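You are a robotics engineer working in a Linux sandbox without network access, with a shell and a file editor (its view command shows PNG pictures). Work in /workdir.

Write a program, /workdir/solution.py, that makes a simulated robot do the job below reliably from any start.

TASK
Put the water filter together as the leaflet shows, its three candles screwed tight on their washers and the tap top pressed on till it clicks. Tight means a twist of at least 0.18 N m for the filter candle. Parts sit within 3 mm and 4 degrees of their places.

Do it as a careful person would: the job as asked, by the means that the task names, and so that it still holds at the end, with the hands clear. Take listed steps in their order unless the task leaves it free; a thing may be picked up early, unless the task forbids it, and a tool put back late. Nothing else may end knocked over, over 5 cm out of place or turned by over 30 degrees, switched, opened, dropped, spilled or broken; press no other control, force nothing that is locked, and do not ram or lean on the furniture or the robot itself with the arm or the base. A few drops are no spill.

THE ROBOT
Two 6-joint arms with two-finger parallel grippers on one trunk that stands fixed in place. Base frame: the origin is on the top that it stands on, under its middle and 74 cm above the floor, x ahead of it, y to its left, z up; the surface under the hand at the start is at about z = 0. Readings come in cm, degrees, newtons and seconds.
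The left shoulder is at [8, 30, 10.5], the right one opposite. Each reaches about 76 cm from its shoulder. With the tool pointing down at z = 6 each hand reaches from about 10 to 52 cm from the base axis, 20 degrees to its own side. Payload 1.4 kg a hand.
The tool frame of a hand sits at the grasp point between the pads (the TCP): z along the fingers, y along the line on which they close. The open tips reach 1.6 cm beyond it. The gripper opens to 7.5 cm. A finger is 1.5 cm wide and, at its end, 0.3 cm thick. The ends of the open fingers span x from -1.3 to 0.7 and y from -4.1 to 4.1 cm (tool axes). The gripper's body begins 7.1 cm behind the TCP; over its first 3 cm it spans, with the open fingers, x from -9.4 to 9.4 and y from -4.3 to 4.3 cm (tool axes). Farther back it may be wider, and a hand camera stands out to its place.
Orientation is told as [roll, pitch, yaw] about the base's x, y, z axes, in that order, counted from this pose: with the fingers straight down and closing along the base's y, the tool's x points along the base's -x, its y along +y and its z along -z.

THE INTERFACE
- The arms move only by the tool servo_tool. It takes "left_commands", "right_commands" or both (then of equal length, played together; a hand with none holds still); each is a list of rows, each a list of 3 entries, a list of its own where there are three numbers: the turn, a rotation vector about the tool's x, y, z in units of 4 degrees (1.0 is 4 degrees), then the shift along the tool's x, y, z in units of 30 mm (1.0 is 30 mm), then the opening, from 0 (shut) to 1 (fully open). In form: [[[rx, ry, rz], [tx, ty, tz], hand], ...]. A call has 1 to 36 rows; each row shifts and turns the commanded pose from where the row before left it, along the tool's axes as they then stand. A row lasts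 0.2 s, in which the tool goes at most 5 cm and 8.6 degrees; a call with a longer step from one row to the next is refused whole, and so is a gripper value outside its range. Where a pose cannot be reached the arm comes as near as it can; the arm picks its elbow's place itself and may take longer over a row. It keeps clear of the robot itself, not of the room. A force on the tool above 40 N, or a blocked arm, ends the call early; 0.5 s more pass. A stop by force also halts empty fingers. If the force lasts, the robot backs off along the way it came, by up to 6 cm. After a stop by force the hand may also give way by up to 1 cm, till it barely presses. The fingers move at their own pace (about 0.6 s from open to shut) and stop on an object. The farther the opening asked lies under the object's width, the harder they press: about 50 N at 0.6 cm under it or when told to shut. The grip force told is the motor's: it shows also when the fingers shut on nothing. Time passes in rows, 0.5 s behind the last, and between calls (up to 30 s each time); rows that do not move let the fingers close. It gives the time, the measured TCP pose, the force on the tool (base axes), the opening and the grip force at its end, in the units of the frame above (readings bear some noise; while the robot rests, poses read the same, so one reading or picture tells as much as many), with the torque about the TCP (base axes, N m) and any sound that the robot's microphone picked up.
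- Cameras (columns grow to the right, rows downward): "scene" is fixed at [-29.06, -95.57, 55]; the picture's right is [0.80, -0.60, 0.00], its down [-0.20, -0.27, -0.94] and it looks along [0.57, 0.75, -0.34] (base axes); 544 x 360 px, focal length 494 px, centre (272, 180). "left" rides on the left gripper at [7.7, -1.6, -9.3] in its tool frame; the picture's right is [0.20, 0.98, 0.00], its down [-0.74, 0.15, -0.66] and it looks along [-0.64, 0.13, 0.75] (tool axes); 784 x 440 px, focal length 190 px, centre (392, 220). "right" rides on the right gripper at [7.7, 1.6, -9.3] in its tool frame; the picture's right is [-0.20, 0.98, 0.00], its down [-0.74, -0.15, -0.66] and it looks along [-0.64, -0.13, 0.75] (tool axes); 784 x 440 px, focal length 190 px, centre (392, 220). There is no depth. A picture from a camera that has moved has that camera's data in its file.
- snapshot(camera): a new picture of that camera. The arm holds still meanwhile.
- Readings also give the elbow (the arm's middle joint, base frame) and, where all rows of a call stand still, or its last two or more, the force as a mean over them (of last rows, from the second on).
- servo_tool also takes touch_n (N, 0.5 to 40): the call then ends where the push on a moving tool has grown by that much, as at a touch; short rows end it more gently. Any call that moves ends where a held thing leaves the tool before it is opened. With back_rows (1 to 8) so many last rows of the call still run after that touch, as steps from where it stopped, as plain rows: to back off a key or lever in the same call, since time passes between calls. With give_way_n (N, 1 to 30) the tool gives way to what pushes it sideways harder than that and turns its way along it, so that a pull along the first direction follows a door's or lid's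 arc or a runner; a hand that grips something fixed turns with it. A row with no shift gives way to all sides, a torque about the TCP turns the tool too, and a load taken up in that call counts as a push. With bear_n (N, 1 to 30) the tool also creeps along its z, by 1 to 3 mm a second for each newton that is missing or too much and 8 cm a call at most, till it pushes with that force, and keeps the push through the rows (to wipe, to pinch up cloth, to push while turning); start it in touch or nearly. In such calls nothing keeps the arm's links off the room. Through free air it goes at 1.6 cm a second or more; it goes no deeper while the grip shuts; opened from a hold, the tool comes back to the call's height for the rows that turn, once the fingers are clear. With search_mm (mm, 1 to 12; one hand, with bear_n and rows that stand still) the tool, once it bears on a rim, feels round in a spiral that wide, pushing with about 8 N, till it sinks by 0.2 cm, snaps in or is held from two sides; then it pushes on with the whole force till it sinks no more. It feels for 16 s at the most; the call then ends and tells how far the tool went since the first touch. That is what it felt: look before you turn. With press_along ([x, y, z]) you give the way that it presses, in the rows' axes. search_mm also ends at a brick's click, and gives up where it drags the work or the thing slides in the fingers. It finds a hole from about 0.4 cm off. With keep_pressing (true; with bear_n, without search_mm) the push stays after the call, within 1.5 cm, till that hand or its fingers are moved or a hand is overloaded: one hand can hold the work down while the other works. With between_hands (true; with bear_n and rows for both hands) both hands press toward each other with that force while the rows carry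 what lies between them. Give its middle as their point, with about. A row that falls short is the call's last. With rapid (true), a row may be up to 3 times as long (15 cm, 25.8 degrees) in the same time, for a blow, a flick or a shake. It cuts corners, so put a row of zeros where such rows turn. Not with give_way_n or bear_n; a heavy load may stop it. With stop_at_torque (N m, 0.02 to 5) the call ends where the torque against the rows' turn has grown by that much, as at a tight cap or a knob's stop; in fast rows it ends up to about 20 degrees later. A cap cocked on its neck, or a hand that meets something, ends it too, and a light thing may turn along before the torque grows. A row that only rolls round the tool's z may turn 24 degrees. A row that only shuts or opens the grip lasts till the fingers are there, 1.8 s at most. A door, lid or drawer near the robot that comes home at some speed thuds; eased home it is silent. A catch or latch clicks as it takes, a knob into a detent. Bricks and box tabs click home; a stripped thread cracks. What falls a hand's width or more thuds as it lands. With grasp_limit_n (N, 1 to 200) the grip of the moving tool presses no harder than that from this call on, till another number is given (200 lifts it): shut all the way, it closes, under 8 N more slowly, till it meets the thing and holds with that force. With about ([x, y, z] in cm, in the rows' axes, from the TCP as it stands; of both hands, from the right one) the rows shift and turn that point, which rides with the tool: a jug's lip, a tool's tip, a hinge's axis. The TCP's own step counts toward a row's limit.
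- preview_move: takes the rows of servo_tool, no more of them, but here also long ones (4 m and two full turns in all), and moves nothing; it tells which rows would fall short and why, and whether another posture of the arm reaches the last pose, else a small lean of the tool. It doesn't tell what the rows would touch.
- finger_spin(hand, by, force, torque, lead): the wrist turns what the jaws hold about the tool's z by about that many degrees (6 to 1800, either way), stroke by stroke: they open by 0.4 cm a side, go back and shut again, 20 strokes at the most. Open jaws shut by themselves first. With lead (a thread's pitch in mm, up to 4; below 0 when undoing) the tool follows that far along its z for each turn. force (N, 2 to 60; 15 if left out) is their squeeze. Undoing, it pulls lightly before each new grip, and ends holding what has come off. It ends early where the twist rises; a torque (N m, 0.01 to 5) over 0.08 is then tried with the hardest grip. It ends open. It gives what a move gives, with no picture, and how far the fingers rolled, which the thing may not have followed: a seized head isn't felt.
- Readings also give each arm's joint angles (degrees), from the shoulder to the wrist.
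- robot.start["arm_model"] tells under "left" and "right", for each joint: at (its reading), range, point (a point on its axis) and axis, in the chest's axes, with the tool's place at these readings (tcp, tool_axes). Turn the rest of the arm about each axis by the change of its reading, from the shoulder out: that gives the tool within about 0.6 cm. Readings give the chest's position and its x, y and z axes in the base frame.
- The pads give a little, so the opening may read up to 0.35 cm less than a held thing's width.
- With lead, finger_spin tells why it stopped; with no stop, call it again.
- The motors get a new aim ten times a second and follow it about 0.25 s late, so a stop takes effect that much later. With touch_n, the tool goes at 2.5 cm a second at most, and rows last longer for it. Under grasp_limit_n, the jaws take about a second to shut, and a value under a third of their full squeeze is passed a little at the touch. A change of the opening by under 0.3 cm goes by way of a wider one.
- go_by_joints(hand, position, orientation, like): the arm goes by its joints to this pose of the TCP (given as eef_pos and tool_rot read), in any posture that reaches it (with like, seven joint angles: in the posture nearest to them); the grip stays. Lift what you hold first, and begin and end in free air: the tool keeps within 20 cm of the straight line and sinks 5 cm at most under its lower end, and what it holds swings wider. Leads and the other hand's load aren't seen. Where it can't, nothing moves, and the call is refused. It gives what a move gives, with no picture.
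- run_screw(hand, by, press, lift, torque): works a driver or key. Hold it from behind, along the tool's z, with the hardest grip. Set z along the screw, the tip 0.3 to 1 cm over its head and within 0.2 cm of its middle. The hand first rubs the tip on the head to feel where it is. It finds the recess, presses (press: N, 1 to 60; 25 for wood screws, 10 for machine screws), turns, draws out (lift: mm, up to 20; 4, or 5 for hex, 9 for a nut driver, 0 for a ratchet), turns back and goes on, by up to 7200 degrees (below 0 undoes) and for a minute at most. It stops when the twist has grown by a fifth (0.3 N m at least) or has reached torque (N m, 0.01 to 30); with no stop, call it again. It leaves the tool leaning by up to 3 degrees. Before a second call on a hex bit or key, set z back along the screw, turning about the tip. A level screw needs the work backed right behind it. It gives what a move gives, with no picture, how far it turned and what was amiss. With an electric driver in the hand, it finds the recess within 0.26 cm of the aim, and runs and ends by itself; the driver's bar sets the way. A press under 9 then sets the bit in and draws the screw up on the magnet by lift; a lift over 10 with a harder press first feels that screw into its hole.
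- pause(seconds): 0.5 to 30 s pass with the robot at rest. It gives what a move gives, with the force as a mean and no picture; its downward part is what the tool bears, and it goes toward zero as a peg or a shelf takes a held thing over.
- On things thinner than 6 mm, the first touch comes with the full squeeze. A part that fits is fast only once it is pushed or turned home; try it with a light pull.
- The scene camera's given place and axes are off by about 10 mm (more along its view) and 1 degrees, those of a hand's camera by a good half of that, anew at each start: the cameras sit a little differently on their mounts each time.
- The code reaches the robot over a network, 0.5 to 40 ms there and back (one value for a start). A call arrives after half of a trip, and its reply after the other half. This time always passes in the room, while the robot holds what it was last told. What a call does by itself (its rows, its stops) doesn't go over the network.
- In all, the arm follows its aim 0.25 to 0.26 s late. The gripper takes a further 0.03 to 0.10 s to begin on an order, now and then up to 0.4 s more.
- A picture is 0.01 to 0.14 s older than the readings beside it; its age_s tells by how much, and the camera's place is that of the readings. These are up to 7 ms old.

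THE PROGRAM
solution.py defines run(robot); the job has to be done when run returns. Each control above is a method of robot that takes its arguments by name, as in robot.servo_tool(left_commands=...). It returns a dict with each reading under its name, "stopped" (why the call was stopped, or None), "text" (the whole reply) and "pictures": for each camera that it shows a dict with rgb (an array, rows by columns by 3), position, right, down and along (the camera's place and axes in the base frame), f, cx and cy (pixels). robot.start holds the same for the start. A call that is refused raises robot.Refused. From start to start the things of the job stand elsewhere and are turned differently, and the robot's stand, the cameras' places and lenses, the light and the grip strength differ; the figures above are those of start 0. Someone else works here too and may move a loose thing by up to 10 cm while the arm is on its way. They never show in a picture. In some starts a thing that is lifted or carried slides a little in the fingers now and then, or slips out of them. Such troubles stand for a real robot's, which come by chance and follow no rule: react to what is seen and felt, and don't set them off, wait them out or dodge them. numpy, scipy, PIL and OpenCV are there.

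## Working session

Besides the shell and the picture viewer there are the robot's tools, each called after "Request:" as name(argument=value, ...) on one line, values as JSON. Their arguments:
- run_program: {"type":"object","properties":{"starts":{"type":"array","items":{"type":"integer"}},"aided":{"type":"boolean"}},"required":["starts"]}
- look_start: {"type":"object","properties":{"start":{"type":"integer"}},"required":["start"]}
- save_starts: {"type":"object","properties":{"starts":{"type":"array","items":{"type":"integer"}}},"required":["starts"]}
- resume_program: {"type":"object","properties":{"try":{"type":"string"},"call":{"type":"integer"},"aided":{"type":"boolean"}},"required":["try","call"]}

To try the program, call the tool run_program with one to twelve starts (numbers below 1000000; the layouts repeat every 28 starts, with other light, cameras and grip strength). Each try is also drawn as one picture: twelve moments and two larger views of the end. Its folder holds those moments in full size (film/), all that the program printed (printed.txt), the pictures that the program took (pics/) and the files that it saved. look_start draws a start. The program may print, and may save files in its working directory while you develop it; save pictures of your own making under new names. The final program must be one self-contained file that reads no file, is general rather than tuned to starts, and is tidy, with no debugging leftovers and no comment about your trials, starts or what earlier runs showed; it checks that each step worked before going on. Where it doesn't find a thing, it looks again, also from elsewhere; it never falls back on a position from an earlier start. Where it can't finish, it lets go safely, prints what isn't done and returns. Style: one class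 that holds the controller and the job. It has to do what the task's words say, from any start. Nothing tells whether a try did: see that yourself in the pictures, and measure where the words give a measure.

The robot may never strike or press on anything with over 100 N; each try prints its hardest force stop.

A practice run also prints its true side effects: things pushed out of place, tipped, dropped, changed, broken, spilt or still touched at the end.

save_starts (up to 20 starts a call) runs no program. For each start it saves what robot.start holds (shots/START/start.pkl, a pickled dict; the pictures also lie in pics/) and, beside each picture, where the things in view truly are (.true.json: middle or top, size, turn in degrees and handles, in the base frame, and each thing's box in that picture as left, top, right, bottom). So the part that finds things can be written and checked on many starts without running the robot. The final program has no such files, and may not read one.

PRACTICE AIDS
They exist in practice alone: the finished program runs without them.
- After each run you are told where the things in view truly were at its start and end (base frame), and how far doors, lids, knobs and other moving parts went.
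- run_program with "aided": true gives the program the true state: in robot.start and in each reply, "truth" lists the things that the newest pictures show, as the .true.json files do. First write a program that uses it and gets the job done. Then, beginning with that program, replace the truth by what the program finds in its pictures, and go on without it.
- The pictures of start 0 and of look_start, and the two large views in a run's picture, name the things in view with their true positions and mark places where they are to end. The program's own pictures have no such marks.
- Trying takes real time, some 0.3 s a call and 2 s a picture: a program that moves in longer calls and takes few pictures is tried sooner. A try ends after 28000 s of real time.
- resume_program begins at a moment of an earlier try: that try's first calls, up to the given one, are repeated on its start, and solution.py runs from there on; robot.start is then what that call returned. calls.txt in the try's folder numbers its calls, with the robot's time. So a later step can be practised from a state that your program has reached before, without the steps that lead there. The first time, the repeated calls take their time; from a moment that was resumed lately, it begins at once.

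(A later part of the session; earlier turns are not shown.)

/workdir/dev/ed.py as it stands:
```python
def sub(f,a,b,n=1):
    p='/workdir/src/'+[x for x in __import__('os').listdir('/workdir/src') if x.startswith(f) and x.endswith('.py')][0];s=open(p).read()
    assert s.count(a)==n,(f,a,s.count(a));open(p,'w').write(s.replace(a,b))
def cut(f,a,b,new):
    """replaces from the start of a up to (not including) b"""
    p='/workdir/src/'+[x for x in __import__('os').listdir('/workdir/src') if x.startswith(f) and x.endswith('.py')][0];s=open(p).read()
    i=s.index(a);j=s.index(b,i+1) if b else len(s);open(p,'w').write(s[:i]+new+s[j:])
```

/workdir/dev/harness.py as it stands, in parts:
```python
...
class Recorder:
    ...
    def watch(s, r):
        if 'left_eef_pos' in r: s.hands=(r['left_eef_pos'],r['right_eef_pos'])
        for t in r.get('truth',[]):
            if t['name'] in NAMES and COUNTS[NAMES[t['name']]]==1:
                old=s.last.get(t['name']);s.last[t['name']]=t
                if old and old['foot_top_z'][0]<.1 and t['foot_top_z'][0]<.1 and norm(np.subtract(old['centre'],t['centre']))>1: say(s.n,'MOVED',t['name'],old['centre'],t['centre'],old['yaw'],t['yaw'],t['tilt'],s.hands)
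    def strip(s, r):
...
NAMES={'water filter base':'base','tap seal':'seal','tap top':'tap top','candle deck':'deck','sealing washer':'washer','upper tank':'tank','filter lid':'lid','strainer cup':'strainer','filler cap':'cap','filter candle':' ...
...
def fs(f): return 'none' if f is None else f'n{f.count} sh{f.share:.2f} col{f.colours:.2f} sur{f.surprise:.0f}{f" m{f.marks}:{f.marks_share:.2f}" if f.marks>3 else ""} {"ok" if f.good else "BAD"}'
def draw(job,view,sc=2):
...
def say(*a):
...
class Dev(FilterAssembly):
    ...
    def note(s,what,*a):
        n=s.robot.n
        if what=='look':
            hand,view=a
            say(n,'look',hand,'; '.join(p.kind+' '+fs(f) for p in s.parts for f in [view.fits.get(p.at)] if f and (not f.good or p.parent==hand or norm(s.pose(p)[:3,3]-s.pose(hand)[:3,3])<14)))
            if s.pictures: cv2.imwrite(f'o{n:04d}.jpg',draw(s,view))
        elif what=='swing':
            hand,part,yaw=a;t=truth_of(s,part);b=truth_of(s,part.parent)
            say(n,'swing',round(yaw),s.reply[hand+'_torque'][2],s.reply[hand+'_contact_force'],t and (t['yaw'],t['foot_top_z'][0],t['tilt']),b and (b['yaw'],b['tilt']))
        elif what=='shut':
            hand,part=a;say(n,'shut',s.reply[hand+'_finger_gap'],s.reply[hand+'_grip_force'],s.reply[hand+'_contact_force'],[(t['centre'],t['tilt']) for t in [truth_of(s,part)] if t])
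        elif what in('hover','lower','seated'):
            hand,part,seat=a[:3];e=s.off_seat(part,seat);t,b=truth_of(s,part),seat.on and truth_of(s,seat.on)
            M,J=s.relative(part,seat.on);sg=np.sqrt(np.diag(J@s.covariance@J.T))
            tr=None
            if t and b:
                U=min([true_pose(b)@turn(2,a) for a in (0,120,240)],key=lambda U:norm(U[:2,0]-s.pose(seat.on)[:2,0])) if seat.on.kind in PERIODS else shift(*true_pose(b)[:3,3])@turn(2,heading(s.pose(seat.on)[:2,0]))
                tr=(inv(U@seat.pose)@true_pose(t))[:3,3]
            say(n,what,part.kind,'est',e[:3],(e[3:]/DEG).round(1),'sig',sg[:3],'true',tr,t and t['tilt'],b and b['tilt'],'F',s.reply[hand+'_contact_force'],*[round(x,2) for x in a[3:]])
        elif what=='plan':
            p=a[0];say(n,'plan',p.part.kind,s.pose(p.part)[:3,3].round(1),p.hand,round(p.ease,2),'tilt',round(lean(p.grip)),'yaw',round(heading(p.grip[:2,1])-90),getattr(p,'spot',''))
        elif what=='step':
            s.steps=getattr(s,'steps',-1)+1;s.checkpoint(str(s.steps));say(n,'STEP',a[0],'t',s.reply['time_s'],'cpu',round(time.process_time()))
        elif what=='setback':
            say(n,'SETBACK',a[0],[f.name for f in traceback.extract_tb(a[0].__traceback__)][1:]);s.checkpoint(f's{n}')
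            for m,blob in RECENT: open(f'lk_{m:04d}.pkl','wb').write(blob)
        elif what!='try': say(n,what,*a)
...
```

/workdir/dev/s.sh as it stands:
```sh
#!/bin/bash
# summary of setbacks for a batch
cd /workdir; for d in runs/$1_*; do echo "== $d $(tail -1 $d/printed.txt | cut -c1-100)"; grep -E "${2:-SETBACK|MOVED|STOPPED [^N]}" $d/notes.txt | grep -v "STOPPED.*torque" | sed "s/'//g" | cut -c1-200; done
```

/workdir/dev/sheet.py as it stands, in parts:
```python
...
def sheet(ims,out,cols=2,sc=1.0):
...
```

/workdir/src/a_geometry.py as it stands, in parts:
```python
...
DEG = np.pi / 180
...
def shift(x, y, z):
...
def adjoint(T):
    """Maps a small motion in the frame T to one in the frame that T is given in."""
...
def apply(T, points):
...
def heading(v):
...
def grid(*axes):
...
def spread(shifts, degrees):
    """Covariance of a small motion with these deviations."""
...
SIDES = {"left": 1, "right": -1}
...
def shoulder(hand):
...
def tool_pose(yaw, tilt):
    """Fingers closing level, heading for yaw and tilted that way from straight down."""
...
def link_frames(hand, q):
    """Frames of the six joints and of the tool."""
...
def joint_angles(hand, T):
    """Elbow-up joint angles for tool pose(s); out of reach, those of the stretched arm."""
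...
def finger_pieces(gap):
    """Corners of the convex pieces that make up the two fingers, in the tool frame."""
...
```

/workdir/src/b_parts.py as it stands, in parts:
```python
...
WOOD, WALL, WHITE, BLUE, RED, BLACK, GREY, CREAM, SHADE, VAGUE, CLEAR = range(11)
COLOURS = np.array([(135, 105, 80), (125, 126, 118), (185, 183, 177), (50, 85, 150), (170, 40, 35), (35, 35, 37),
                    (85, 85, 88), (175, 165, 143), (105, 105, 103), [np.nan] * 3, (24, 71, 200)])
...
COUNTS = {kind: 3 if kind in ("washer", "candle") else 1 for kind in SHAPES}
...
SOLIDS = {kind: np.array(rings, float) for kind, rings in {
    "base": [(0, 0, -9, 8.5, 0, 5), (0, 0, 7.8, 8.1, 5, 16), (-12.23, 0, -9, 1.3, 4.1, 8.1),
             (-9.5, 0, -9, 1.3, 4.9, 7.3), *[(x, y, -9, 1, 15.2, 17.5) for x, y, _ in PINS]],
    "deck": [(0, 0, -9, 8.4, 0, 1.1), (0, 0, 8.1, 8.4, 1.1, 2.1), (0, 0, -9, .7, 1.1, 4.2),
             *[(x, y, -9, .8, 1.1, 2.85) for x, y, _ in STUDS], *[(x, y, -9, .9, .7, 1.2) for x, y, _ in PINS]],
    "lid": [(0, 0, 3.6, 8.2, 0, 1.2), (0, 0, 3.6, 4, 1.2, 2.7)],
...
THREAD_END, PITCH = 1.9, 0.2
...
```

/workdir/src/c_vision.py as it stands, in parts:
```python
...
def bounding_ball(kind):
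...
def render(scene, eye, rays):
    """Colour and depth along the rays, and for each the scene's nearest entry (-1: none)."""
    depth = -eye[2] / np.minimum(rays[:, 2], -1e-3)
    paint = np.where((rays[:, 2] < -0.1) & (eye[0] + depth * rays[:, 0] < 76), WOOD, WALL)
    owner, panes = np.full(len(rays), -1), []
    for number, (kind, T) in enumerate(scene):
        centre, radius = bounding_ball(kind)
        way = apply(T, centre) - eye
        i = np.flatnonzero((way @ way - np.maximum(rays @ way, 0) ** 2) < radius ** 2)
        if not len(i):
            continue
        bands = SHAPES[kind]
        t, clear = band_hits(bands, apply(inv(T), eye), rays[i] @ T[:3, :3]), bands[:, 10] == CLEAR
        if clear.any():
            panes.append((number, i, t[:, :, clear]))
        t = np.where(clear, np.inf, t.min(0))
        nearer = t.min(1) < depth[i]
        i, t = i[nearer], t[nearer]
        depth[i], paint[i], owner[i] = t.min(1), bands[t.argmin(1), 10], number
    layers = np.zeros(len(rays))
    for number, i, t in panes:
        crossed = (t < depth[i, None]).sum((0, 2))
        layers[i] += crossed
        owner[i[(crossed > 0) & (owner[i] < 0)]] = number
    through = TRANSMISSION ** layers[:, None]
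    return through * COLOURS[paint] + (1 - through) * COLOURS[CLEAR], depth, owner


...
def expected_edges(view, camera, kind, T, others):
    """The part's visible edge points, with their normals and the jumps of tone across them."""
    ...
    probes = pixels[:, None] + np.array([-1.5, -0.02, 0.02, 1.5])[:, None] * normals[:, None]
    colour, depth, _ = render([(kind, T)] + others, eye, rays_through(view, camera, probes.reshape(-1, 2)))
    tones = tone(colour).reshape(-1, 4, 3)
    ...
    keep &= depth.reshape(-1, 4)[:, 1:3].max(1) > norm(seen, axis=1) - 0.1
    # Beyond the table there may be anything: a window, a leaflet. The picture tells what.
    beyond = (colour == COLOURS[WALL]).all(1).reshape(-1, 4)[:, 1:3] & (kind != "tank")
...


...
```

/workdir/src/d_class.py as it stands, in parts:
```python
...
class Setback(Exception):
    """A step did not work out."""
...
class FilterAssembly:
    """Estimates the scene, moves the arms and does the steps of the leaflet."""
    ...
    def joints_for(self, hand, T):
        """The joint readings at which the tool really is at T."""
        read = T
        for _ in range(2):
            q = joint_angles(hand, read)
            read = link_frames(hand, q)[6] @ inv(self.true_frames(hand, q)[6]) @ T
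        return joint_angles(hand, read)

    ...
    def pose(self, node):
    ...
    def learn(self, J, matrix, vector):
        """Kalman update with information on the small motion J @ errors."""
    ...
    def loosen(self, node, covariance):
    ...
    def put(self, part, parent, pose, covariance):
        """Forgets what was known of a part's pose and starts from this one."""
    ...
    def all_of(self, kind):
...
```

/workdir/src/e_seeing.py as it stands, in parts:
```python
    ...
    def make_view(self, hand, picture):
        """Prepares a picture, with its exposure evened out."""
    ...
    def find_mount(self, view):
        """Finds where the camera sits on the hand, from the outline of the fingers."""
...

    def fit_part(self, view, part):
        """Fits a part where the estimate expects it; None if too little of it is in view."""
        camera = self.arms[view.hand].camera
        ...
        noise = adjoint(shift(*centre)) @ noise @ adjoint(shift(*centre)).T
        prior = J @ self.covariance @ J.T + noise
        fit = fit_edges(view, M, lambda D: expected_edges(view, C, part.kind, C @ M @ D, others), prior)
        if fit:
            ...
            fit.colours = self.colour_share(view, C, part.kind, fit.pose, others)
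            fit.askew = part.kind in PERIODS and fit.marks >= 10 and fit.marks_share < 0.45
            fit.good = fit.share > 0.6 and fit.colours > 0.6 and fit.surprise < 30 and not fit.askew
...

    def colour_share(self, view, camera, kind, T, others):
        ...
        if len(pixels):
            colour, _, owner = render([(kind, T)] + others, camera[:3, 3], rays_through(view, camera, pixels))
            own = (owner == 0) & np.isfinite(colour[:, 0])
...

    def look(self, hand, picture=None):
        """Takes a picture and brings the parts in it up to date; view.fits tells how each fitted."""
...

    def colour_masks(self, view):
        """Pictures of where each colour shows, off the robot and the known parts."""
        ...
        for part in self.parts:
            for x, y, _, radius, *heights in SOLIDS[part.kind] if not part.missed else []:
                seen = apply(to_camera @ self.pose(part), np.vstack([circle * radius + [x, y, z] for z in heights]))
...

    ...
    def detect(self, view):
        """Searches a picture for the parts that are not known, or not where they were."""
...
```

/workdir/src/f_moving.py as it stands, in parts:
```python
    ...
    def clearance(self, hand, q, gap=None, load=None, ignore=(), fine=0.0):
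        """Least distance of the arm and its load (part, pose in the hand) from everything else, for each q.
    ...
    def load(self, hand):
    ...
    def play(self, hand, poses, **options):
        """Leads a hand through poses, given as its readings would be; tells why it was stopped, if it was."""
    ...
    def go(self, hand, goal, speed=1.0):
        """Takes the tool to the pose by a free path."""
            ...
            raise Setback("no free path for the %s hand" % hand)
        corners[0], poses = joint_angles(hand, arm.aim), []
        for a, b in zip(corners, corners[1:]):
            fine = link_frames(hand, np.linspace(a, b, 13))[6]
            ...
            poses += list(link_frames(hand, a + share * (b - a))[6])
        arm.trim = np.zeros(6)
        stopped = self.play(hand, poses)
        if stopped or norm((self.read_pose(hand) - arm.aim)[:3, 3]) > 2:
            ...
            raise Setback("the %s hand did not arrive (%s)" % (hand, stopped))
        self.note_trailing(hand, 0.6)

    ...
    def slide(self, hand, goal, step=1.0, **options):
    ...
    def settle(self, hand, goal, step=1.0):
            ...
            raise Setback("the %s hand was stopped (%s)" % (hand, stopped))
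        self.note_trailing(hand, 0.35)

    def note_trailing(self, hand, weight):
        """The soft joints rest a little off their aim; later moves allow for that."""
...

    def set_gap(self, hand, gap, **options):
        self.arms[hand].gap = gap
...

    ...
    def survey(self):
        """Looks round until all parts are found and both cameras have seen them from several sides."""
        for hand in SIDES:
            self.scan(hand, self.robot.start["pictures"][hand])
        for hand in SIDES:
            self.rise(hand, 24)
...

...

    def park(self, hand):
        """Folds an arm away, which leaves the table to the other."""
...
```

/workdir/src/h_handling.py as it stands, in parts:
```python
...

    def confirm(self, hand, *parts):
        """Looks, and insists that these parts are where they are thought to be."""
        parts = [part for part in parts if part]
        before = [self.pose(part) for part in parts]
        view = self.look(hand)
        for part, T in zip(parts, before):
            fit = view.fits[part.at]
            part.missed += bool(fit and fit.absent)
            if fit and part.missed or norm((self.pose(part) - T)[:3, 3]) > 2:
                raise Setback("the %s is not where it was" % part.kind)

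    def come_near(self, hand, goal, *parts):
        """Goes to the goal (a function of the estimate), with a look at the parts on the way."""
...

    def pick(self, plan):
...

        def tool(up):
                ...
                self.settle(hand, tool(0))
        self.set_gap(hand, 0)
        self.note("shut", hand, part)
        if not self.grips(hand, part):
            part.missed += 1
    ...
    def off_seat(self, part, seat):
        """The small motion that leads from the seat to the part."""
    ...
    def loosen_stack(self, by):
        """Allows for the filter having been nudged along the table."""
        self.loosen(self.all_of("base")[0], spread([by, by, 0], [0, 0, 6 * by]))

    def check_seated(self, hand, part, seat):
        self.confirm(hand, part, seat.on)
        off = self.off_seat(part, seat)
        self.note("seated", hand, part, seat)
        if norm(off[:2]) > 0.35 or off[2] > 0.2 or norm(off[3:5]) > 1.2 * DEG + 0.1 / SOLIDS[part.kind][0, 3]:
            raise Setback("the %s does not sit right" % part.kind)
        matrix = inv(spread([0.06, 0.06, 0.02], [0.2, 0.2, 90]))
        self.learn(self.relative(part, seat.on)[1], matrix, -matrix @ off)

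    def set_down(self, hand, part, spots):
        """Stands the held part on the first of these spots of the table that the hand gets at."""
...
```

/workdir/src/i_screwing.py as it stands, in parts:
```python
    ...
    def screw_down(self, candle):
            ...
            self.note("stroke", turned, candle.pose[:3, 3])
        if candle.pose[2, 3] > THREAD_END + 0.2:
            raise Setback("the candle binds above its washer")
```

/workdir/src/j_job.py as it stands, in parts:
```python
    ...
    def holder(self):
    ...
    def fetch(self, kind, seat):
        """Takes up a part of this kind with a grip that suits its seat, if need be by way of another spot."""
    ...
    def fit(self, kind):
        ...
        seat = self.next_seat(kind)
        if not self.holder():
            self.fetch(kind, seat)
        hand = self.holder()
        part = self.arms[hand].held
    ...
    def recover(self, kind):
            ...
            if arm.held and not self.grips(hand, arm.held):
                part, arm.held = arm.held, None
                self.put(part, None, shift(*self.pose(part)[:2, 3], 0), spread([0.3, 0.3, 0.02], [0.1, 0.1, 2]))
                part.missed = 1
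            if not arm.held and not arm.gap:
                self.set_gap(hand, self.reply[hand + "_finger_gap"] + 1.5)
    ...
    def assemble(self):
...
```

```bash
cd /workdir
cd dev; python3 - <<'E'
from ed import *
sub('c_','''    """Colour and depth along the rays, and for each the scene's nearest entry (-1: none)."""''','''    """Along each ray: the colour, the depth, the scene's nearest entry (-1: none) and the clear walls before it."""''')
sub('c_',"* COLOURS[CLEAR], depth, owner\n","* COLOURS[CLEAR], depth, owner, layers\n")
sub('c_',"colour, depth, _ = render(","colour, depth, _, layers = render(")
sub('c_',"    # Beyond the table there may be","""    # A clear wall bends the view of what is close behind it.
    keep &= (kind == "tank") | (layers.reshape(-1, 4)[:, 1:3].min(1) == 0) | (norm(seen, axis=1) > 24)
    # Beyond the table there may be""")
sub('e_',"colour, _, owner = render(","colour, _, owner, _ = render(")
sub('e_','''    def fit_part(self, view, part):
        """Fits a part where the estimate expects it; None if too little of it is in view."""''','''    def fit_part(self, view, part, doubt=0):
        """Fits a part where the estimate expects it, give or take the doubt; None if too little of it is in view."""''')
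sub('e_',"        prior = J @ self.covariance @ J.T + noise\n","        prior = J @ self.covariance @ J.T + noise + doubt\n")
sub('e_',"            fit.askew = part.kind","""            spreads = prior - noise
            fit.evidence = (fit.vector @ spreads @ solve(np.eye(6) + fit.matrix @ spreads, fit.vector)
                            - np.linalg.slogdet(np.eye(6) + fit.matrix @ spreads)[1]) / 2
            fit.askew = part.kind""")
cut('e_',"    def look(self","    def colour_masks",'''    def mishap(self, part):
        """How far a part may have slid in the fingers, been nudged on the table or missed its seat."""
        if part.parent in SIDES.keys():
            pinch = adjoint(inv(part.pose) @ shift(0.15, 0, 1.15))
            return pinch @ spread([0.5, 0.05, 0.5], [1.5, 6, 1.5]) @ pinch.T
        return spread(0.6, [10, 10, 5]) if part.parent else spread([0.7, 0.7, 0], [0, 0, 4])

    def follow_part(self, view, part):
        """Brings a part up to date, allowing for a mishap if that explains the picture better."""
        fit = self.fit_part(view, part)
        near = norm(self.pose(part)[:3, 3] - self.pose(view.hand)[:3, 3]) < 16 + SOLIDS[part.kind][0, 3]
        if fit and near and not part.seat and (not fit.good or fit.surprise > 3 or part.parent == view.hand):
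            other = self.fit_part(view, part, self.mishap(part))
            if other and other.good and other.share > 0.7 and other.count > 0.6 * fit.count and (
                    other.evidence > fit.evidence + 4 and other.share > fit.share - 0.05 or other.share > fit.share + 0.2):
                self.note("mishap", part, fit, other)
                self.loosen(part, self.mishap(part))
                fit = other
        if fit and fit.good:
            self.learn(fit.J, fit.matrix, fit.vector)
        return fit

    def whole(self, part):
        """What has been put together counts as the base."""
        return self.all_of("base")[0] if part.seat else part

    def look(self, hand, picture=None):
        """Takes a picture and brings the parts in it up to date; view.fits tells how each fitted."""
        view = self.make_view(hand, picture or self.robot.snapshot(camera=hand)["pictures"][hand])
        if not self.arms[hand].held and len(self.sightings) < 12:
            self.find_mount(view)
        order = sorted(self.parts, key=lambda p: -SOLIDS[p.kind][0, 3] + 5 * (p.kind == "tank"))
        view.fits = {part.at: self.follow_part(view, part) for part in order}
        for part in self.parts:
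            fits = [view.fits[p.at] for p in self.parts if self.whole(p) is part and view.fits[p.at]]
            total, good = sum(fit.count for fit in fits), sum(fit.count for fit in fits if fit.good)
            if good > 0.2 * total:
                part.missed = 0
            elif sum(fit.count for fit in fits if fit.absent or fit.askew) > max(0.7 * total, 3 * SOLIDS[part.kind][0, 3]):
                part.missed += 1
        if len(self.parts) < sum(COUNTS.values()) or any(part.missed and not part.parent for part in self.parts):
            self.detect(view)
        self.note("look", hand, view)
        return view

''')
sub('e_','if part.parent in SIDES.keys():','if isinstance(part.parent, str):')
sub('e_',"SOLIDS[part.kind] if not part.missed else []","SOLIDS[part.kind] if not self.whole(part).missed else []")
# trailing
sub('f_',"""        corners[0], poses = joint_angles(hand, arm.aim), []
""","""        corners, poses = np.vstack([joint_angles(hand, arm.aim), corners[1:] + arm.trim]), []
""")
sub('f_',"""        arm.trim = np.zeros(6)
        stopped = self.play(hand, poses)""","""        stopped = self.play(hand, poses)""")
sub('f_',"self.note_trailing(hand, 0.6)","self.note_trailing(hand)")
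sub('f_',"self.note_trailing(hand, 0.35)","self.note_trailing(hand)")
cut('f_',"    def note_trailing(","    def set_gap",'''    def note_trailing(self, hand):
        """The soft joints rest a little off their aim; later moves allow for that."""
        arm = self.arms[hand]
        off = norm((link_frames(hand, arm.q + arm.trim)[6] - arm.aim)[:3, 3])
        arm.trim += np.clip(1.5 * off, 0.3, 0.8) * np.clip(joint_angles(hand, arm.aim) - arm.q - arm.trim, -2, 2)

''')
sub('f_',"    def park(self, hand):",'''    def inspect(self, hand, part):
        """Looks at a part from another side."""
        centre, radius = bounding_ball(part.kind)
        centre = apply(self.pose(part), centre)
        away, tilt, back = grid(np.arange(-60, 61, 15), np.arange(10, 71, 10), [4 + radius, 8 + radius]).T
        tools = shift(*centre) @ tool_pose(heading(centre - shoulder(hand)[:3, 3]) + away, tilt) @ shift(-2.5, 0, -back)
        q = self.joints_for(hand, tools)
        novelty = np.minimum(norm(q - self.arms[hand].q, axis=1), 40) + self.rng.uniform(0, 20, len(q))
        free = np.minimum(self.clearance(hand, q, load=self.load(hand)), 2.2)
        self.go(hand, tools[(100 * free + novelty - 0.3 * tilt - back).argmax()])
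        return self.look(hand)

    def park(self, hand):''')
cut('h_',"    def confirm(","    def come_near(",'''    def confirm(self, hand, *parts):
        """Looks, and insists that these parts are where they are thought to be."""
        parts = [self.whole(part) for part in parts if part]
        before = [self.pose(part) for part in parts]
        for part in parts:
            part.missed = 0
        self.look(hand)
        for part, T in zip(parts, before):
            if part.missed or norm((self.pose(part) - T)[:3, 3]) > 2:
                raise Setback("the %s is not where it was" % part.kind)

''')
sub('h_',"""        self.set_gap(hand, 0)
        self.note("shut", hand, part)
""","""        if grip.low < 0.5:
            self.slide(hand, tool(-0.6), 0.3)
        self.set_gap(hand, 0)
        self.note("shut", hand, part)
""")
sub('h_',"spread([by, by, 0], [0, 0, 6 * by])","spread([by, by, 0], [0, 0, 9 * by])")
cut('h_',"    def check_seated(","        off = self.off_seat(part, seat)\n        self.note",'''    def check_seated(self, hand, part, seat):
        """Makes sure, if need be from several sides, that a part that was let go sits as it should."""
        fit = self.look(hand).fits[part.at]
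        for _ in range(3):
            if not (fit and fit.good):
                fit = self.inspect(hand, part).fits[part.at]
        if part.missed and part.kind != "tank":
            self.lose(part)
            raise Setback("the %s has not stayed on its seat" % part.kind)
''')
sub('h_',"    def set_down(",'''    def lose(self, part):
        """Takes it that the part has fallen on the table."""
        self.put(part, None, shift(*self.pose(part)[:2, 3], 0), spread([0.3, 0.3, 0.02], [0.1, 0.1, 2]))
        part.missed = 1

    def set_down(''')
cut('j_',"                part, arm.held = arm.held, None\n","            if not arm.held and",'''                self.lose(arm.held)
                arm.held = None
''')
sub('j_',"""        if not self.holder():
            self.fetch(kind, seat)
""","""        if not self.holder():
            self.fetch(kind, seat)
""")
sub('j_',"""        for hand in SIDES:
            self.park(hand)
""","""        for hand in SIDES:
            self.park(hand)
""")
sub('i_',"""        if candle.pose[2, 3] > THREAD_END + 0.2:""","""        for _ in range(2):
            self.inspect(hand, candle.parent)
        if candle.pose[2, 3] > THREAD_END + 0.2:""")
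s=open('/workdir/dev/harness.py').read()
s=s.replace("""        elif what=='plan':""","""        elif what=='mishap':
            p,f,o=a;say(n,'MISHAP',p.kind,getattr(p.parent,'kind',p.parent),fs(f),'->',fs(o),round(o.evidence-f.evidence,1),o.motion[:3],(o.motion[3:]/DEG).round(1))
        elif what=='plan':""")
s=s.replace("""s.reply[hand+'_contact_force'],[(t['centre']""","""s.reply[hand+'_contact_force'],'tip',round(apply(s.pose(hand),finger_pieces(2)[0])[:,2].min()-s.pose(part)[2,3],2),[(t['centre']""")
s=s.replace("""            if t['name'] in NAMES and COUNTS[NAMES[t['name']]]==1:
                old=s.last.get(t['name']);s.last[t['name']]=t
                if old and""","""            if t['name'] in NAMES and t['tilt']>20 and (t['name'],round(t['centre'][0]),round(t['centre'][1])) not in s.last:
                s.last[t['name'],round(t['centre'][0]),round(t['centre'][1])]=1;say(s.n,'TIPPED',t)
            if t['name'] in NAMES and COUNTS[NAMES[t['name']]]==1:
                old=s.last.get(t['name']);s.last[t['name']]=t
                if old and""")
open('/workdir/dev/harness.py','w').write(s)
open('/workdir/dev/x8.py','w').write('''class Quick(Dev):
    def screw_down(s,c): pass
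@guarded
def run(robot,box):
    job=Quick(Recorder(robot));box.append(job)
    try: job.assemble();print('done')
    except Setback as e: print('GAVE UP',e)
''')
E
cd ..; cat > dev/lk.py <<'E'
from lib import *
# lk.py RUN:n ... replays saved looks with the present code
ims=[]
for a in sys.argv[1:]:
    run,n=a.split(':');st,hand,pic,truth=pickle.load(open(f'runs/{run}/lk_{int(n):04d}.pkl','rb'))
    job=FilterAssembly.__new__(FilterAssembly);vars(job).update(st);job.room=None
    def note(w,*b):
        if w=='mishap': print('   MISHAP',b[0].kind,fs(b[1]),fs(b[2]),b[2].evidence-b[1].evidence,b[2].motion[:3],b[2].motion[3:]/DEG)
        if w=='try': print('   try',b[1].kind,b[2],fs(b[3]))
    job.note=note
    for p in job.parts:p.missed=min(p.missed,p.parent is None)
    t=time.time();v=job.look(hand,pic)
    print(a,'; '.join(f'{p.kind}{"!"*p.missed} '+fs(v.fits[p.at]) for p in job.parts if v.fits.get(p.at)),round(time.time()-t,2))
    ims.append(draw(job,v)[:700,200:1368])
sheet(ims,'v/a.png',2,.75)
E
python3 dev/lk.py 021_start1:74 021_start3:77 021_start0:457 021_start1:497 021_start2:504 021_start4:467
```

```text
021_start1:74 tap top n10 sh1.00 col0.88 sur0 ok; base n48 sh0.50 col1.00 sur1 m16:0.83 BAD; deck n137 sh0.89 col0.99 sur0 m64:0.93 ok 0.2
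021_start3:77 base n22 sh0.40 col1.00 sur2 m8:0.22 BAD; tank n108 sh0.81 col0.98 sur3 ok; lid n37 sh1.00 col0.98 sur1 ok; deck n144 sh0.95 col1.00 sur0 m77:0.92 ok 0.21
021_start0:457 tank n60 sh0.82 col0.97 sur3 ok 0.12
021_start1:497 candle n36 sh0.88 col0.93 sur2 ok; candle n13 sh0.76 col0.91 sur0 ok; base n8 sh0.00 col0.00 sur0 m7:0.00 BAD; deck n8 sh0.55 col0.98 sur1 BAD; lid n77 sh0.86 col0.98 sur1 ok; tank n57 sh0.38 col1.00 sur0 BAD; candle n23 sh0.86 col0.88 sur0 ok 0.22
021_start2:504 deck n15 sh0.64 col0.97 sur1 ok; lid n72 sh0.90 col0.99 sur10 ok; cap n26 sh1.00 col0.96 sur0 ok; strainer n25 sh0.96 col0.96 sur0 ok; tank n59 sh0.42 col0.92 sur2 BAD 0.19
021_start4:467 deck n9 sh0.36 col1.00 sur0 BAD; tank n45 sh0.71 col0.93 sur1 ok 0.12
```

```bash
cd /workdir; wc -l src/* dev/*.py; cat build.sh; cat src/a_geometry* src/b_parts*
```

```text
   188 src/a_geometry.py
   106 src/b_parts.py
   263 src/c_vision.py
   125 src/d_class.py
   268 src/e_seeing.py
   273 src/f_moving.py
    76 src/g_planning.py
   161 src/h_handling.py
    72 src/i_screwing.py
    90 src/j_job.py
    64 dev/ba.py
    11 dev/col.py
     7 dev/ed.py
    14 dev/err.py
    50 dev/err2.py
    64 dev/finger.py
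    63 dev/fit0.py
   100 dev/harness.py
    32 dev/k.py
    47 dev/kin.py
    14 dev/layouts.py
     8 dev/layouts2.py
    55 dev/lib.py
    15 dev/lk.py
     9 dev/ov.py
    13 dev/rect.py
    34 dev/shapes0.py
    13 dev/sheet.py
    12 dev/sv.py
    13 dev/t1.py
     6 dev/t10.py
     6 dev/t11.py
    26 dev/t2.py
    15 dev/t3.py
    12 dev/t4.py
     7 dev/t5.py
     7 dev/t6.py
     4 dev/t7.py
    11 dev/t8.py
    18 dev/t9.py
    17 dev/tw.py
   116 dev/vis0.py
    17 dev/x1.py
    22 dev/x2.py
    15 dev/x3.py
     9 dev/x4.py
    12 dev/x5.py
     5 dev/x6.py
    23 dev/x7.py
     7 dev/x8.py
    36 dev/x_lib.py
    18 dev/zoom.py
  2669 total
#!/bin/bash
# build.sh [extra files] : concatenates src into solution.py
cd /workdir; cat src/*.py "$@" > solution.py; python3 -m py_compile solution.py
"""Puts a candle water filter together with two arms, in the order of its leaflet.

The hand cameras match the outlines of the parts. One Kalman filter turns these
matches into the poses of the parts and the errors of the arms and cameras.
Lengths are in cm, poses are 4 x 4 matrices, angles are in degrees unless they
belong to a small motion (a shift and a rotation vector in radians).
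"""
from types import SimpleNamespace as Record

import cv2
import numpy as np
from numpy.linalg import inv, norm, solve
from scipy.ndimage import distance_transform_edt
from scipy.sparse.csgraph import dijkstra
from scipy.spatial.transform import Rotation

DEG = np.pi / 180


# ---------------------------------------------------------------- geometry

def turn(axis, degrees):
    """Pose(s) turned about x, y or z (axis 0, 1 or 2)."""
    a, i, j = np.radians(degrees), (axis + 1) % 3, (axis + 2) % 3
    T = np.zeros(np.shape(a) + (4, 4)) + np.eye(4)
    T[..., i, i] = T[..., j, j] = np.cos(a)
    T[..., j, i], T[..., i, j] = np.sin(a), -np.sin(a)
    return T


def shift(x, y, z):
    T = np.zeros(np.broadcast(x, y, z).shape + (4, 4)) + np.eye(4)
    T[..., 0, 3], T[..., 1, 3], T[..., 2, 3] = x, y, z
    return T


def as_pose(motion):
    T = shift(*motion[:3])
    T[:3, :3] = Rotation.from_rotvec(motion[3:]).as_matrix()
    return T


def as_motion(T):
    return np.r_[T[:3, 3], Rotation.from_matrix(T[:3, :3]).as_rotvec()]


def adjoint(T):
    """Maps a small motion in the frame T to one in the frame that T is given in."""
    R = T[:3, :3]
    return np.block([[R, np.cross(T[:3, 3], R.T).T], [np.zeros((3, 3)), R]])


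def apply(T, points):
    return np.asarray(points) @ T[..., :3, :3].swapaxes(-1, -2) + (T[:3, 3] if T.ndim == 2 else T[..., None, :3, 3])


def unit(v):
    return v / np.maximum(norm(v, axis=-1, keepdims=True), 1e-9)


def heading(v):
    return np.degrees(np.arctan2(v[..., 1], v[..., 0]))


def lean(T):
    """Angle between a frame's z and the vertical."""
    return np.degrees(np.arccos(np.clip(abs(T[..., 2, 2]), 0, 1)))


def grid(*axes):
    return np.stack(np.meshgrid(*axes, indexing="ij"), -1).reshape(-1, len(axes))


def spread(shifts, degrees):
    """Covariance of a small motion with these deviations."""
    return np.diag(np.r_[np.ones(3) * shifts, np.ones(3) * degrees * DEG] ** 2)


# ---------------------------------------------------------------- the robot

SIDES = {"left": 1, "right": -1}
LINKS = [((0, 0, 0), 2), ((2, 0, 0), 1), ((0, 0, 26.4), 1), ((-6, 0, 24.5), 1), ((0, 0, 7.4), 0), ((0, 0, 0), 2)]
WRIST_TO_TOOL = shift(4.4, 0, 16.63)
JOINT_MIDDLE = np.array([0, 15, 88.5, 0, 0, 0])
JOINT_RANGE = np.array([148, 103, 86.5, 88, 88, 118])
DOWN = np.diag([-1.0, 1, -1, 1])
FULL_GAP = 7.5
PARKED = {"left": np.array([15.0, -30, 80, 78, 0, 0]), "right": np.array([-40.0, -30, 80, 78, 0, 0])}
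OTHER = {"left": "right", "right": "left"}


def shoulder(hand):
    return shift(6, 30 * SIDES[hand], 10.5)


def tool_pose(yaw, tilt):
    """Fingers closing level, heading for yaw and tilted that way from straight down."""
    return turn(2, yaw) @ turn(1, -np.asarray(tilt)) @ DOWN


def link_frames(hand, q):
    """Frames of the six joints and of the tool."""
    T, frames = shoulder(hand), []
    for i, (offset, axis) in enumerate(LINKS):
        T = T @ shift(*offset) @ turn(axis, q[..., i])
        frames.append(T)
    return frames + [T @ WRIST_TO_TOOL]


def joint_angles(hand, T):
    """Elbow-up joint angles for tool pose(s); out of reach, those of the stretched arm."""
    W = inv(shoulder(hand)) @ T @ inv(WRIST_TO_TOOL)
    swing = heading(W[..., :2, 3])
    W = turn(2, -swing) @ W
    pitch = np.arctan2(W[..., 0, 2], W[..., 2, 2]) % (2 * np.pi)
    r, z = W[..., 0, 3] - 2 - 7.4 * np.sin(pitch), W[..., 2, 3] - 7.4 * np.cos(pitch)
    upper, fore = 26.4, np.hypot(6, 24.5)
    bend = np.arccos(np.clip((r * r + z * z - upper ** 2 - fore ** 2) / (2 * upper * fore), -1, 1))
    raised = np.arctan2(r, z) - np.arctan2(fore * np.sin(bend), upper + fore * np.cos(bend))
    elbow = bend + np.arctan2(6, 24.5)
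    return np.degrees(np.stack([swing * DEG, raised, elbow, pitch - raised - elbow,
                                -np.arcsin(W[..., 1, 2]), np.arctan2(W[..., 1, 0], W[..., 1, 1])], -1))


def joint_margin(q):
    """How far an arm is from its joints' ends, from full stretch and from having its wrist over its shoulder."""
    upper, fore, wrist = np.moveaxis(np.cumsum(q[..., 1:4], -1) * DEG, -1, 0)
    radius = 2 + 26.4 * np.sin(upper) + 24.5 * np.sin(fore) - 6 * np.cos(fore) + 7.4 * np.sin(wrist)
    return np.minimum((JOINT_RANGE - abs(q - JOINT_MIDDLE)).min(-1), np.minimum((q[..., 2] - 26) / 3, 2 * radius - 8))


def joint_twists(frames):
    """Small motion of the world frame for each degree that a joint turns."""
    axes = np.stack([T[..., :3, axis] for T, (_, axis) in zip(frames, LINKS)], -2)
    points = np.stack([T[..., :3, 3] for T in frames[:6]], -2)
    return np.concatenate([np.cross(points, axes), axes], -1) * DEG


def joint_error_terms(hand, q, slack):
    """What a joint's error depends on: offset, two terms of its angle, load, backlash, drift."""
    frames = link_frames(hand, q)
    twists = joint_twists(frames)
    mass_centre = apply(frames[6], [(-4, 0, -13)])
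    load = (twists[..., :3] + np.cross(twists[..., 3:], mass_centre))[..., 2] / (15 * DEG)
    a, one = (q - [0, 0, 95, 55, 0, 0]) * DEG, np.ones_like(q)
    return np.stack([one, np.sin(a), np.cos(a) - 1, load, one * slack, one], -2)


JOINT_DRIFT = np.array([0.07, 0.07, 0.08, 0.12, 0.12, 0.15])
JOINT_ERRORS = np.array([[1.5, 1.5, 1.5, 2, 2, 2], [1.0] * 6, [1.0] * 6, [0.3, 0.3, 0.4, 0.7, 0.7, 0.7],
                         [0.08] * 6, JOINT_DRIFT])


def finger_pieces(gap):
    """Corners of the convex pieces that make up the two fingers, in the tool frame."""
    def section(z, thick):
        inner, back = 0.04 * (1.6 - z) - 0.05, -0.51 - 0.886 * (1.6 - z)
        return [(0.7, inner, z), (0.7, thick, z), (back, inner, z), (back, min(thick, 0.26 + 0.1 * (1.6 - z)), z)]
    tip, knee, root = section(1.6, 0.25), section(-0.7, 0.56), section(-4.9, 2.23)
    return np.array([(np.array(piece) + [0, gap / 2, 0]) * [1, side, 1]
                     for side in (-1, 1) for piece in (tip + knee, knee + root)])


def beads(start, end, count):
    """Spheres (x, y, z, radius) along a line."""
    return np.linspace(start, end, count)


def hand_spheres(hand, gap):
    """Spheres that fill the fingers, the gripper's body and the camera, in the tool frame."""
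    finger = np.vstack([beads((0.55, 0.12, 1.45, 0.16), (0.4, 0.33, -0.7, 0.3), 5),
                        beads((0.1, 0.7, -1.8, 0.6), (-0.4, 1.3, -5.2, 1.1), 4),
                        beads((-0.4, 0.12, 1.45, 0.16), (-5.1, 0.5, -4.0, 0.4), 8),
                        beads((-6.0, 0.8, -5.0, 0.8), (-8.6, 0.8, -6.2, 0.9), 3),
                        beads((-1.2, 0.5, -1.5, 0.5), (-3.2, 1.1, -5.2, 1.1), 3)]) + [0, gap / 2, 0, 0]
    body = np.c_[grid([-7.7, -4.4, -1], [-2.9, 0, 2.9], [-8.3]), np.full(9, 2.0)]
    y = -1.6 * SIDES[hand]
    return np.vstack([finger, finger * [1, -1, 1, 1], body, beads((2, y, -10.5, 0.7), (6.5, y, -10.4, 0.7), 4),
                      [(8.4, y, -10.2, 1.8)], beads((-4.4, 0, -12, 3.3), (-4.4, 0, -17, 3.6), 2)])


# Spheres that fill the arm's links, by the number of the joint that carries them.
LINK_SPHERES = {0: np.array([(0, 0, -6, 6), (1, 0, 0, 5.5)]),
                1: beads((0, 0, 5, 4.5), (0, 0, 26.4, 4.8), 6),
                2: np.vstack([[(-4, 0, 2, 4.5)], beads((-6, 0, 6, 3.2), (-6, 0, 24.5, 3.8), 6)]),
                3: np.array([(-4, 0, 2.5, 3.2), (-7.5, 0, 7.4, 3.5), (-4, 0, 7.4, 3.5)])}
# The room's fixed neighbour of the arms: the camera pole between them.
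POLE_SPHERES = beads((0, 0, 2, 4), (-6, 0, 50, 3), 12)


# ---------------------------------------------------------------- the parts

WOOD, WALL, WHITE, BLUE, RED, BLACK, GREY, CREAM, SHADE, VAGUE, CLEAR = range(11)
COLOURS = np.array([(135, 105, 80), (125, 126, 118), (185, 183, 177), (50, 85, 150), (170, 40, 35), (35, 35, 37),
                    (85, 85, 88), (175, 165, 143), (105, 105, 103), [np.nan] * 3, (24, 71, 200)])
TRANSMISSION = np.array([0.66, 0.79, 0.88])


def lathe(profile, at=(0, 0, 0), axis=(0, 0, 1)):
    """Cone bands (origin, axis, r0, z0, r1, z1, colour) through points (r, z[, colour from here on])."""
    bands, colour = [], None
    for a, b in zip(profile, profile[1:]):
        colour = a[2] if len(a) > 2 else colour
        bands.append([*at, *axis, *a[:2], *b[:2], colour])
    return np.array(bands, float)


def three(radius):
    return [turn(2, a)[:3, 0] * radius for a in (0, 120, 240)]


TAP, PINS, STUDS = (-12.23, 0, 0), three(9.31), three(-4.2)
SHAPES = {
    "base": np.vstack([
        lathe([(0, 0, WHITE), (8.55, 0), (7.96, 4.95), (0, 4.95)]),
        lathe([(7.96, 4.95, CLEAR), (7.96, 15.93)]),
        lathe([(0, 4.13, WHITE), (.48, 4.13), (.66, 5.55), (.91, 5.55), (1.11, 5.85), (1.11, 6.77), (1.36, 6.77),
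               (1.36, 7.07), (1.11, 7.07), (1.11, 7.97), (1.01, 8.07), (.73, 8.07, SHADE), (.68, 6.3), (0, 6.3)], TAP),
        lathe([(1.26, 8, WHITE), (1.26, 8.3), (.64, 8.3), (.64, 11.1)], (0, 0, 6.1), (-1, 0, 0)),
        *[lathe([(.28, 15.94, BLUE), (.28, 17.1), (.1, 17.35), (0, 17.35)], p) for p in PINS],
        *[lathe([(0, 15.2, VAGUE), (1.45, 15.2), (1.45, 15.94), (.8, 15.94, WHITE), (0, 15.94)], p * .98) for p in PINS]]),
    "deck": np.vstack([
        lathe([(0, 0, WHITE), (7.6, 0), (7.6, .65), (8.39, .65), (8.39, 2.07), (8.14, 2.07), (8.14, 1.1),
               (.69, 1.1), (.69, 4.04), (.59, 4.14), (0, 4.14)]),
        *[lathe([(.81, 1.1, GREY), (.81, 2.58), (.59, 2.83), (0, 2.83)], p) for p in STUDS],
        *[lathe([(.4, .76, WHITE), (.85, .76), (.85, 1.14), (.4, 1.14), (.4, .76)], p) for p in PINS]]),
    "lid": lathe([(3.62, .6, BLUE), (7.5, .6), (7.5, 0), (7.6, 0), (7.6, .6), (8.16, .6), (8.16, .89), (4, 1.3),
                  (4, 2.57), (3.62, 2.57), (3.62, .6)]),
    "cap": lathe([(0, 0, BLUE), (2.8, 0), (2.8, .7), (4.09, .7), (4.09, .9), (1.06, 1.1), (1.06, 2.73),
                  (.91, 2.88), (0, 2.88)]),
    "candle": lathe([(0, 0, BLUE), (2.26, 0), (2.36, .1), (2.36, 1.17, CREAM), (2.29, 1.22), (2.29, 6.14),
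                     (1.99, 6.75), (1.37, 6.75, BLUE), (1.37, 8.14), (1.17, 8.34), (0, 8.34)]),
    "strainer": lathe([(0, 0, WHITE), (3.3, 0), (3.3, 1.73), (3.99, 1.73), (3.99, 2.72), (3.15, 2.72, SHADE),
                       (3.15, .46), (0, .46)]),
    "tap top": lathe([(0, 0, BLUE), (1.44, 0), (1.49, .05), (1.49, 2.46), (1.34, 2.61), (.75, 2.61), (.75, 3),
                      (.6, 3.15), (0, 3.15)]),
    "washer": lathe([(.89, 0, BLACK), (1.8, 0), (1.8, .7), (.89, .7), (.89, 0)]),
    "seal": lathe([(0, 0, RED), (.49, 0), (.64, .15), (.64, 2.41), (.54, 2.51), (0, 2.51)]),
    "tank": lathe([(7.89, 0, CLEAR), (7.89, 11.15)]),
}
COUNTS = {kind: 3 if kind in ("washer", "candle") else 1 for kind in SHAPES}
# The angle after which a part looks the same again, for those that are not simply round.
PERIODS = {"base": 360, "deck": 120}
# A part shows from above as a ring: colour, height, inner and outer radius.
MARKS = {"base": ("pale", 4.95, 0, 8), "deck": ("white", 1.6, 0, 8.4), "lid": ("blue", 1.1, 3.6, 8.2),
         "cap": ("blue", 1, 0, 4.1), "candle": ("blue", 7.6, 0, 1.5), "strainer": ("white", 2.2, 2.5, 4),
         "tap top": ("blue", 1.5, 0, 1.7), "washer": ("black", .4, .8, 1.8), "seal": ("red", 1.25, 0, .8),
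         "tank": ("tinted", 5.6, 0, 8)}
# What the hand must keep clear of, as upright rings: x, y, inner and outer radius, bottom, top.
SOLIDS = {kind: np.array(rings, float) for kind, rings in {
    "base": [(0, 0, -9, 8.5, 0, 5), (0, 0, 7.8, 8.1, 5, 16), (-12.23, 0, -9, 1.3, 4.1, 8.1),
             (-9.5, 0, -9, 1.3, 4.9, 7.3), *[(x, y, -9, 1, 15.2, 17.5) for x, y, _ in PINS]],
    "deck": [(0, 0, -9, 8.4, 0, 1.1), (0, 0, 8.1, 8.4, 1.1, 2.1), (0, 0, -9, .7, 1.1, 4.2),
             *[(x, y, -9, .8, 1.1, 2.85) for x, y, _ in STUDS], *[(x, y, -9, .9, .7, 1.2) for x, y, _ in PINS]],
    "lid": [(0, 0, 3.6, 8.2, 0, 1.2), (0, 0, 3.6, 4, 1.2, 2.7)],
    "cap": [(0, 0, -9, 4.1, 0, 1.1), (0, 0, -9, 1.1, 1.1, 3)],
    "candle": [(0, 0, -9, 2.35, 0, 6.75), (0, 0, -9, 1.4, 6.75, 8.4)],
    "strainer": [(0, 0, -9, 3.3, 0, .5), (0, 0, 3.1, 4, .5, 2.8)],
    "tap top": [(0, 0, -9, 1.5, 0, 3.2)],
    "washer": [(0, 0, -9, 1.8, 0, .8)],
    "seal": [(0, 0, -9, .65, 0, 2.5)],
    "tank": [(0, 0, 7.75, 8, 0, 11.2)],
}.items()}


def part_spheres(kind):
    """Small spheres on the rims of a part that is carried."""
    circles = [(x, y, outer, z) for x, y, _, outer, bottom, top in SOLIDS[kind] if outer > 0.82 or not x
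               for z in np.linspace(bottom, top, 2 + int((top - bottom) / 3))]
    return np.array([(x + (r - 0.1) * np.cos(a), y + (r - 0.1) * np.sin(a), z, 0.1) for x, y, r, z in circles
                     for a in np.linspace(0, 2 * np.pi, 4 + int(3 * r), endpoint=False)])


# How each part is held: the radius of the pinched wall (0: across its middle), the height of the
# fingertips, the width between the fingers, and how much wider they come and go.
GRIPS = {kind: Record(radius=radius, low=low, width=width, play=play) for kind, (radius, low, width, play) in {
    "seal": (0, 1.6, 1.28, 1.6), "tap top": (0, 1.0, 2.98, 1.6), "deck": (0, 2.2, 1.38, 1.8),
    "washer": (0, .12, 3.6, 1.5), "candle": (0, 7.0, 2.74, 1.6), "tank": (7.89, 9.3, .3, 2.4),
    "lid": (3.81, 1.45, .45, 2.0), "strainer": (3.57, 1.8, .85, 1.8), "cap": (0, 1.3, 2.12, 1.6)}.items()}
# Where each part goes: on which part, at which height, and from how far above that it must be led in.
SEATS = {kind: Record(on=on, height=height, entry=entry) for kind, (on, height, entry) in {
    "seal": ("base", 6.8, 1.3), "tap top": ("base", 7.1, 2.25), "deck": ("base", 15.3, 1.35),
    "washer": ("deck", 1.1, 1.75), "candle": ("deck", 2.5, .35), "tank": ("deck", 1.1, 1.0),
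    "lid": ("tank", 10.55, .6), "strainer": ("lid", .84, 1.75), "cap": ("strainer", 2.02, .7)}.items()}
THREAD_END, PITCH = 1.9, 0.2
STEPS = ["seal", "tap top", "deck", *["washer"] * 3, *["candle"] * 3, "tank", "lid", "strainer", "cap"]
TILTS, YAWS = np.arange(0, 65, 4.0), np.arange(-180, 180, 10.0)


def grip_pose(kind, tilt, side):
    """The tool in the frame of the part that it holds, heading along that frame's x."""
    grip, a = GRIPS[kind], np.asarray(tilt) * DEG
    height = grip.low + 0.55 * abs(np.sin(a)) + 0.45 * np.cos(a)
    return shift(0.4 * (kind == "tank"), side * grip.radius, height) @ tool_pose(0, tilt) @ shift(-0.15, 0, -1.15)
```

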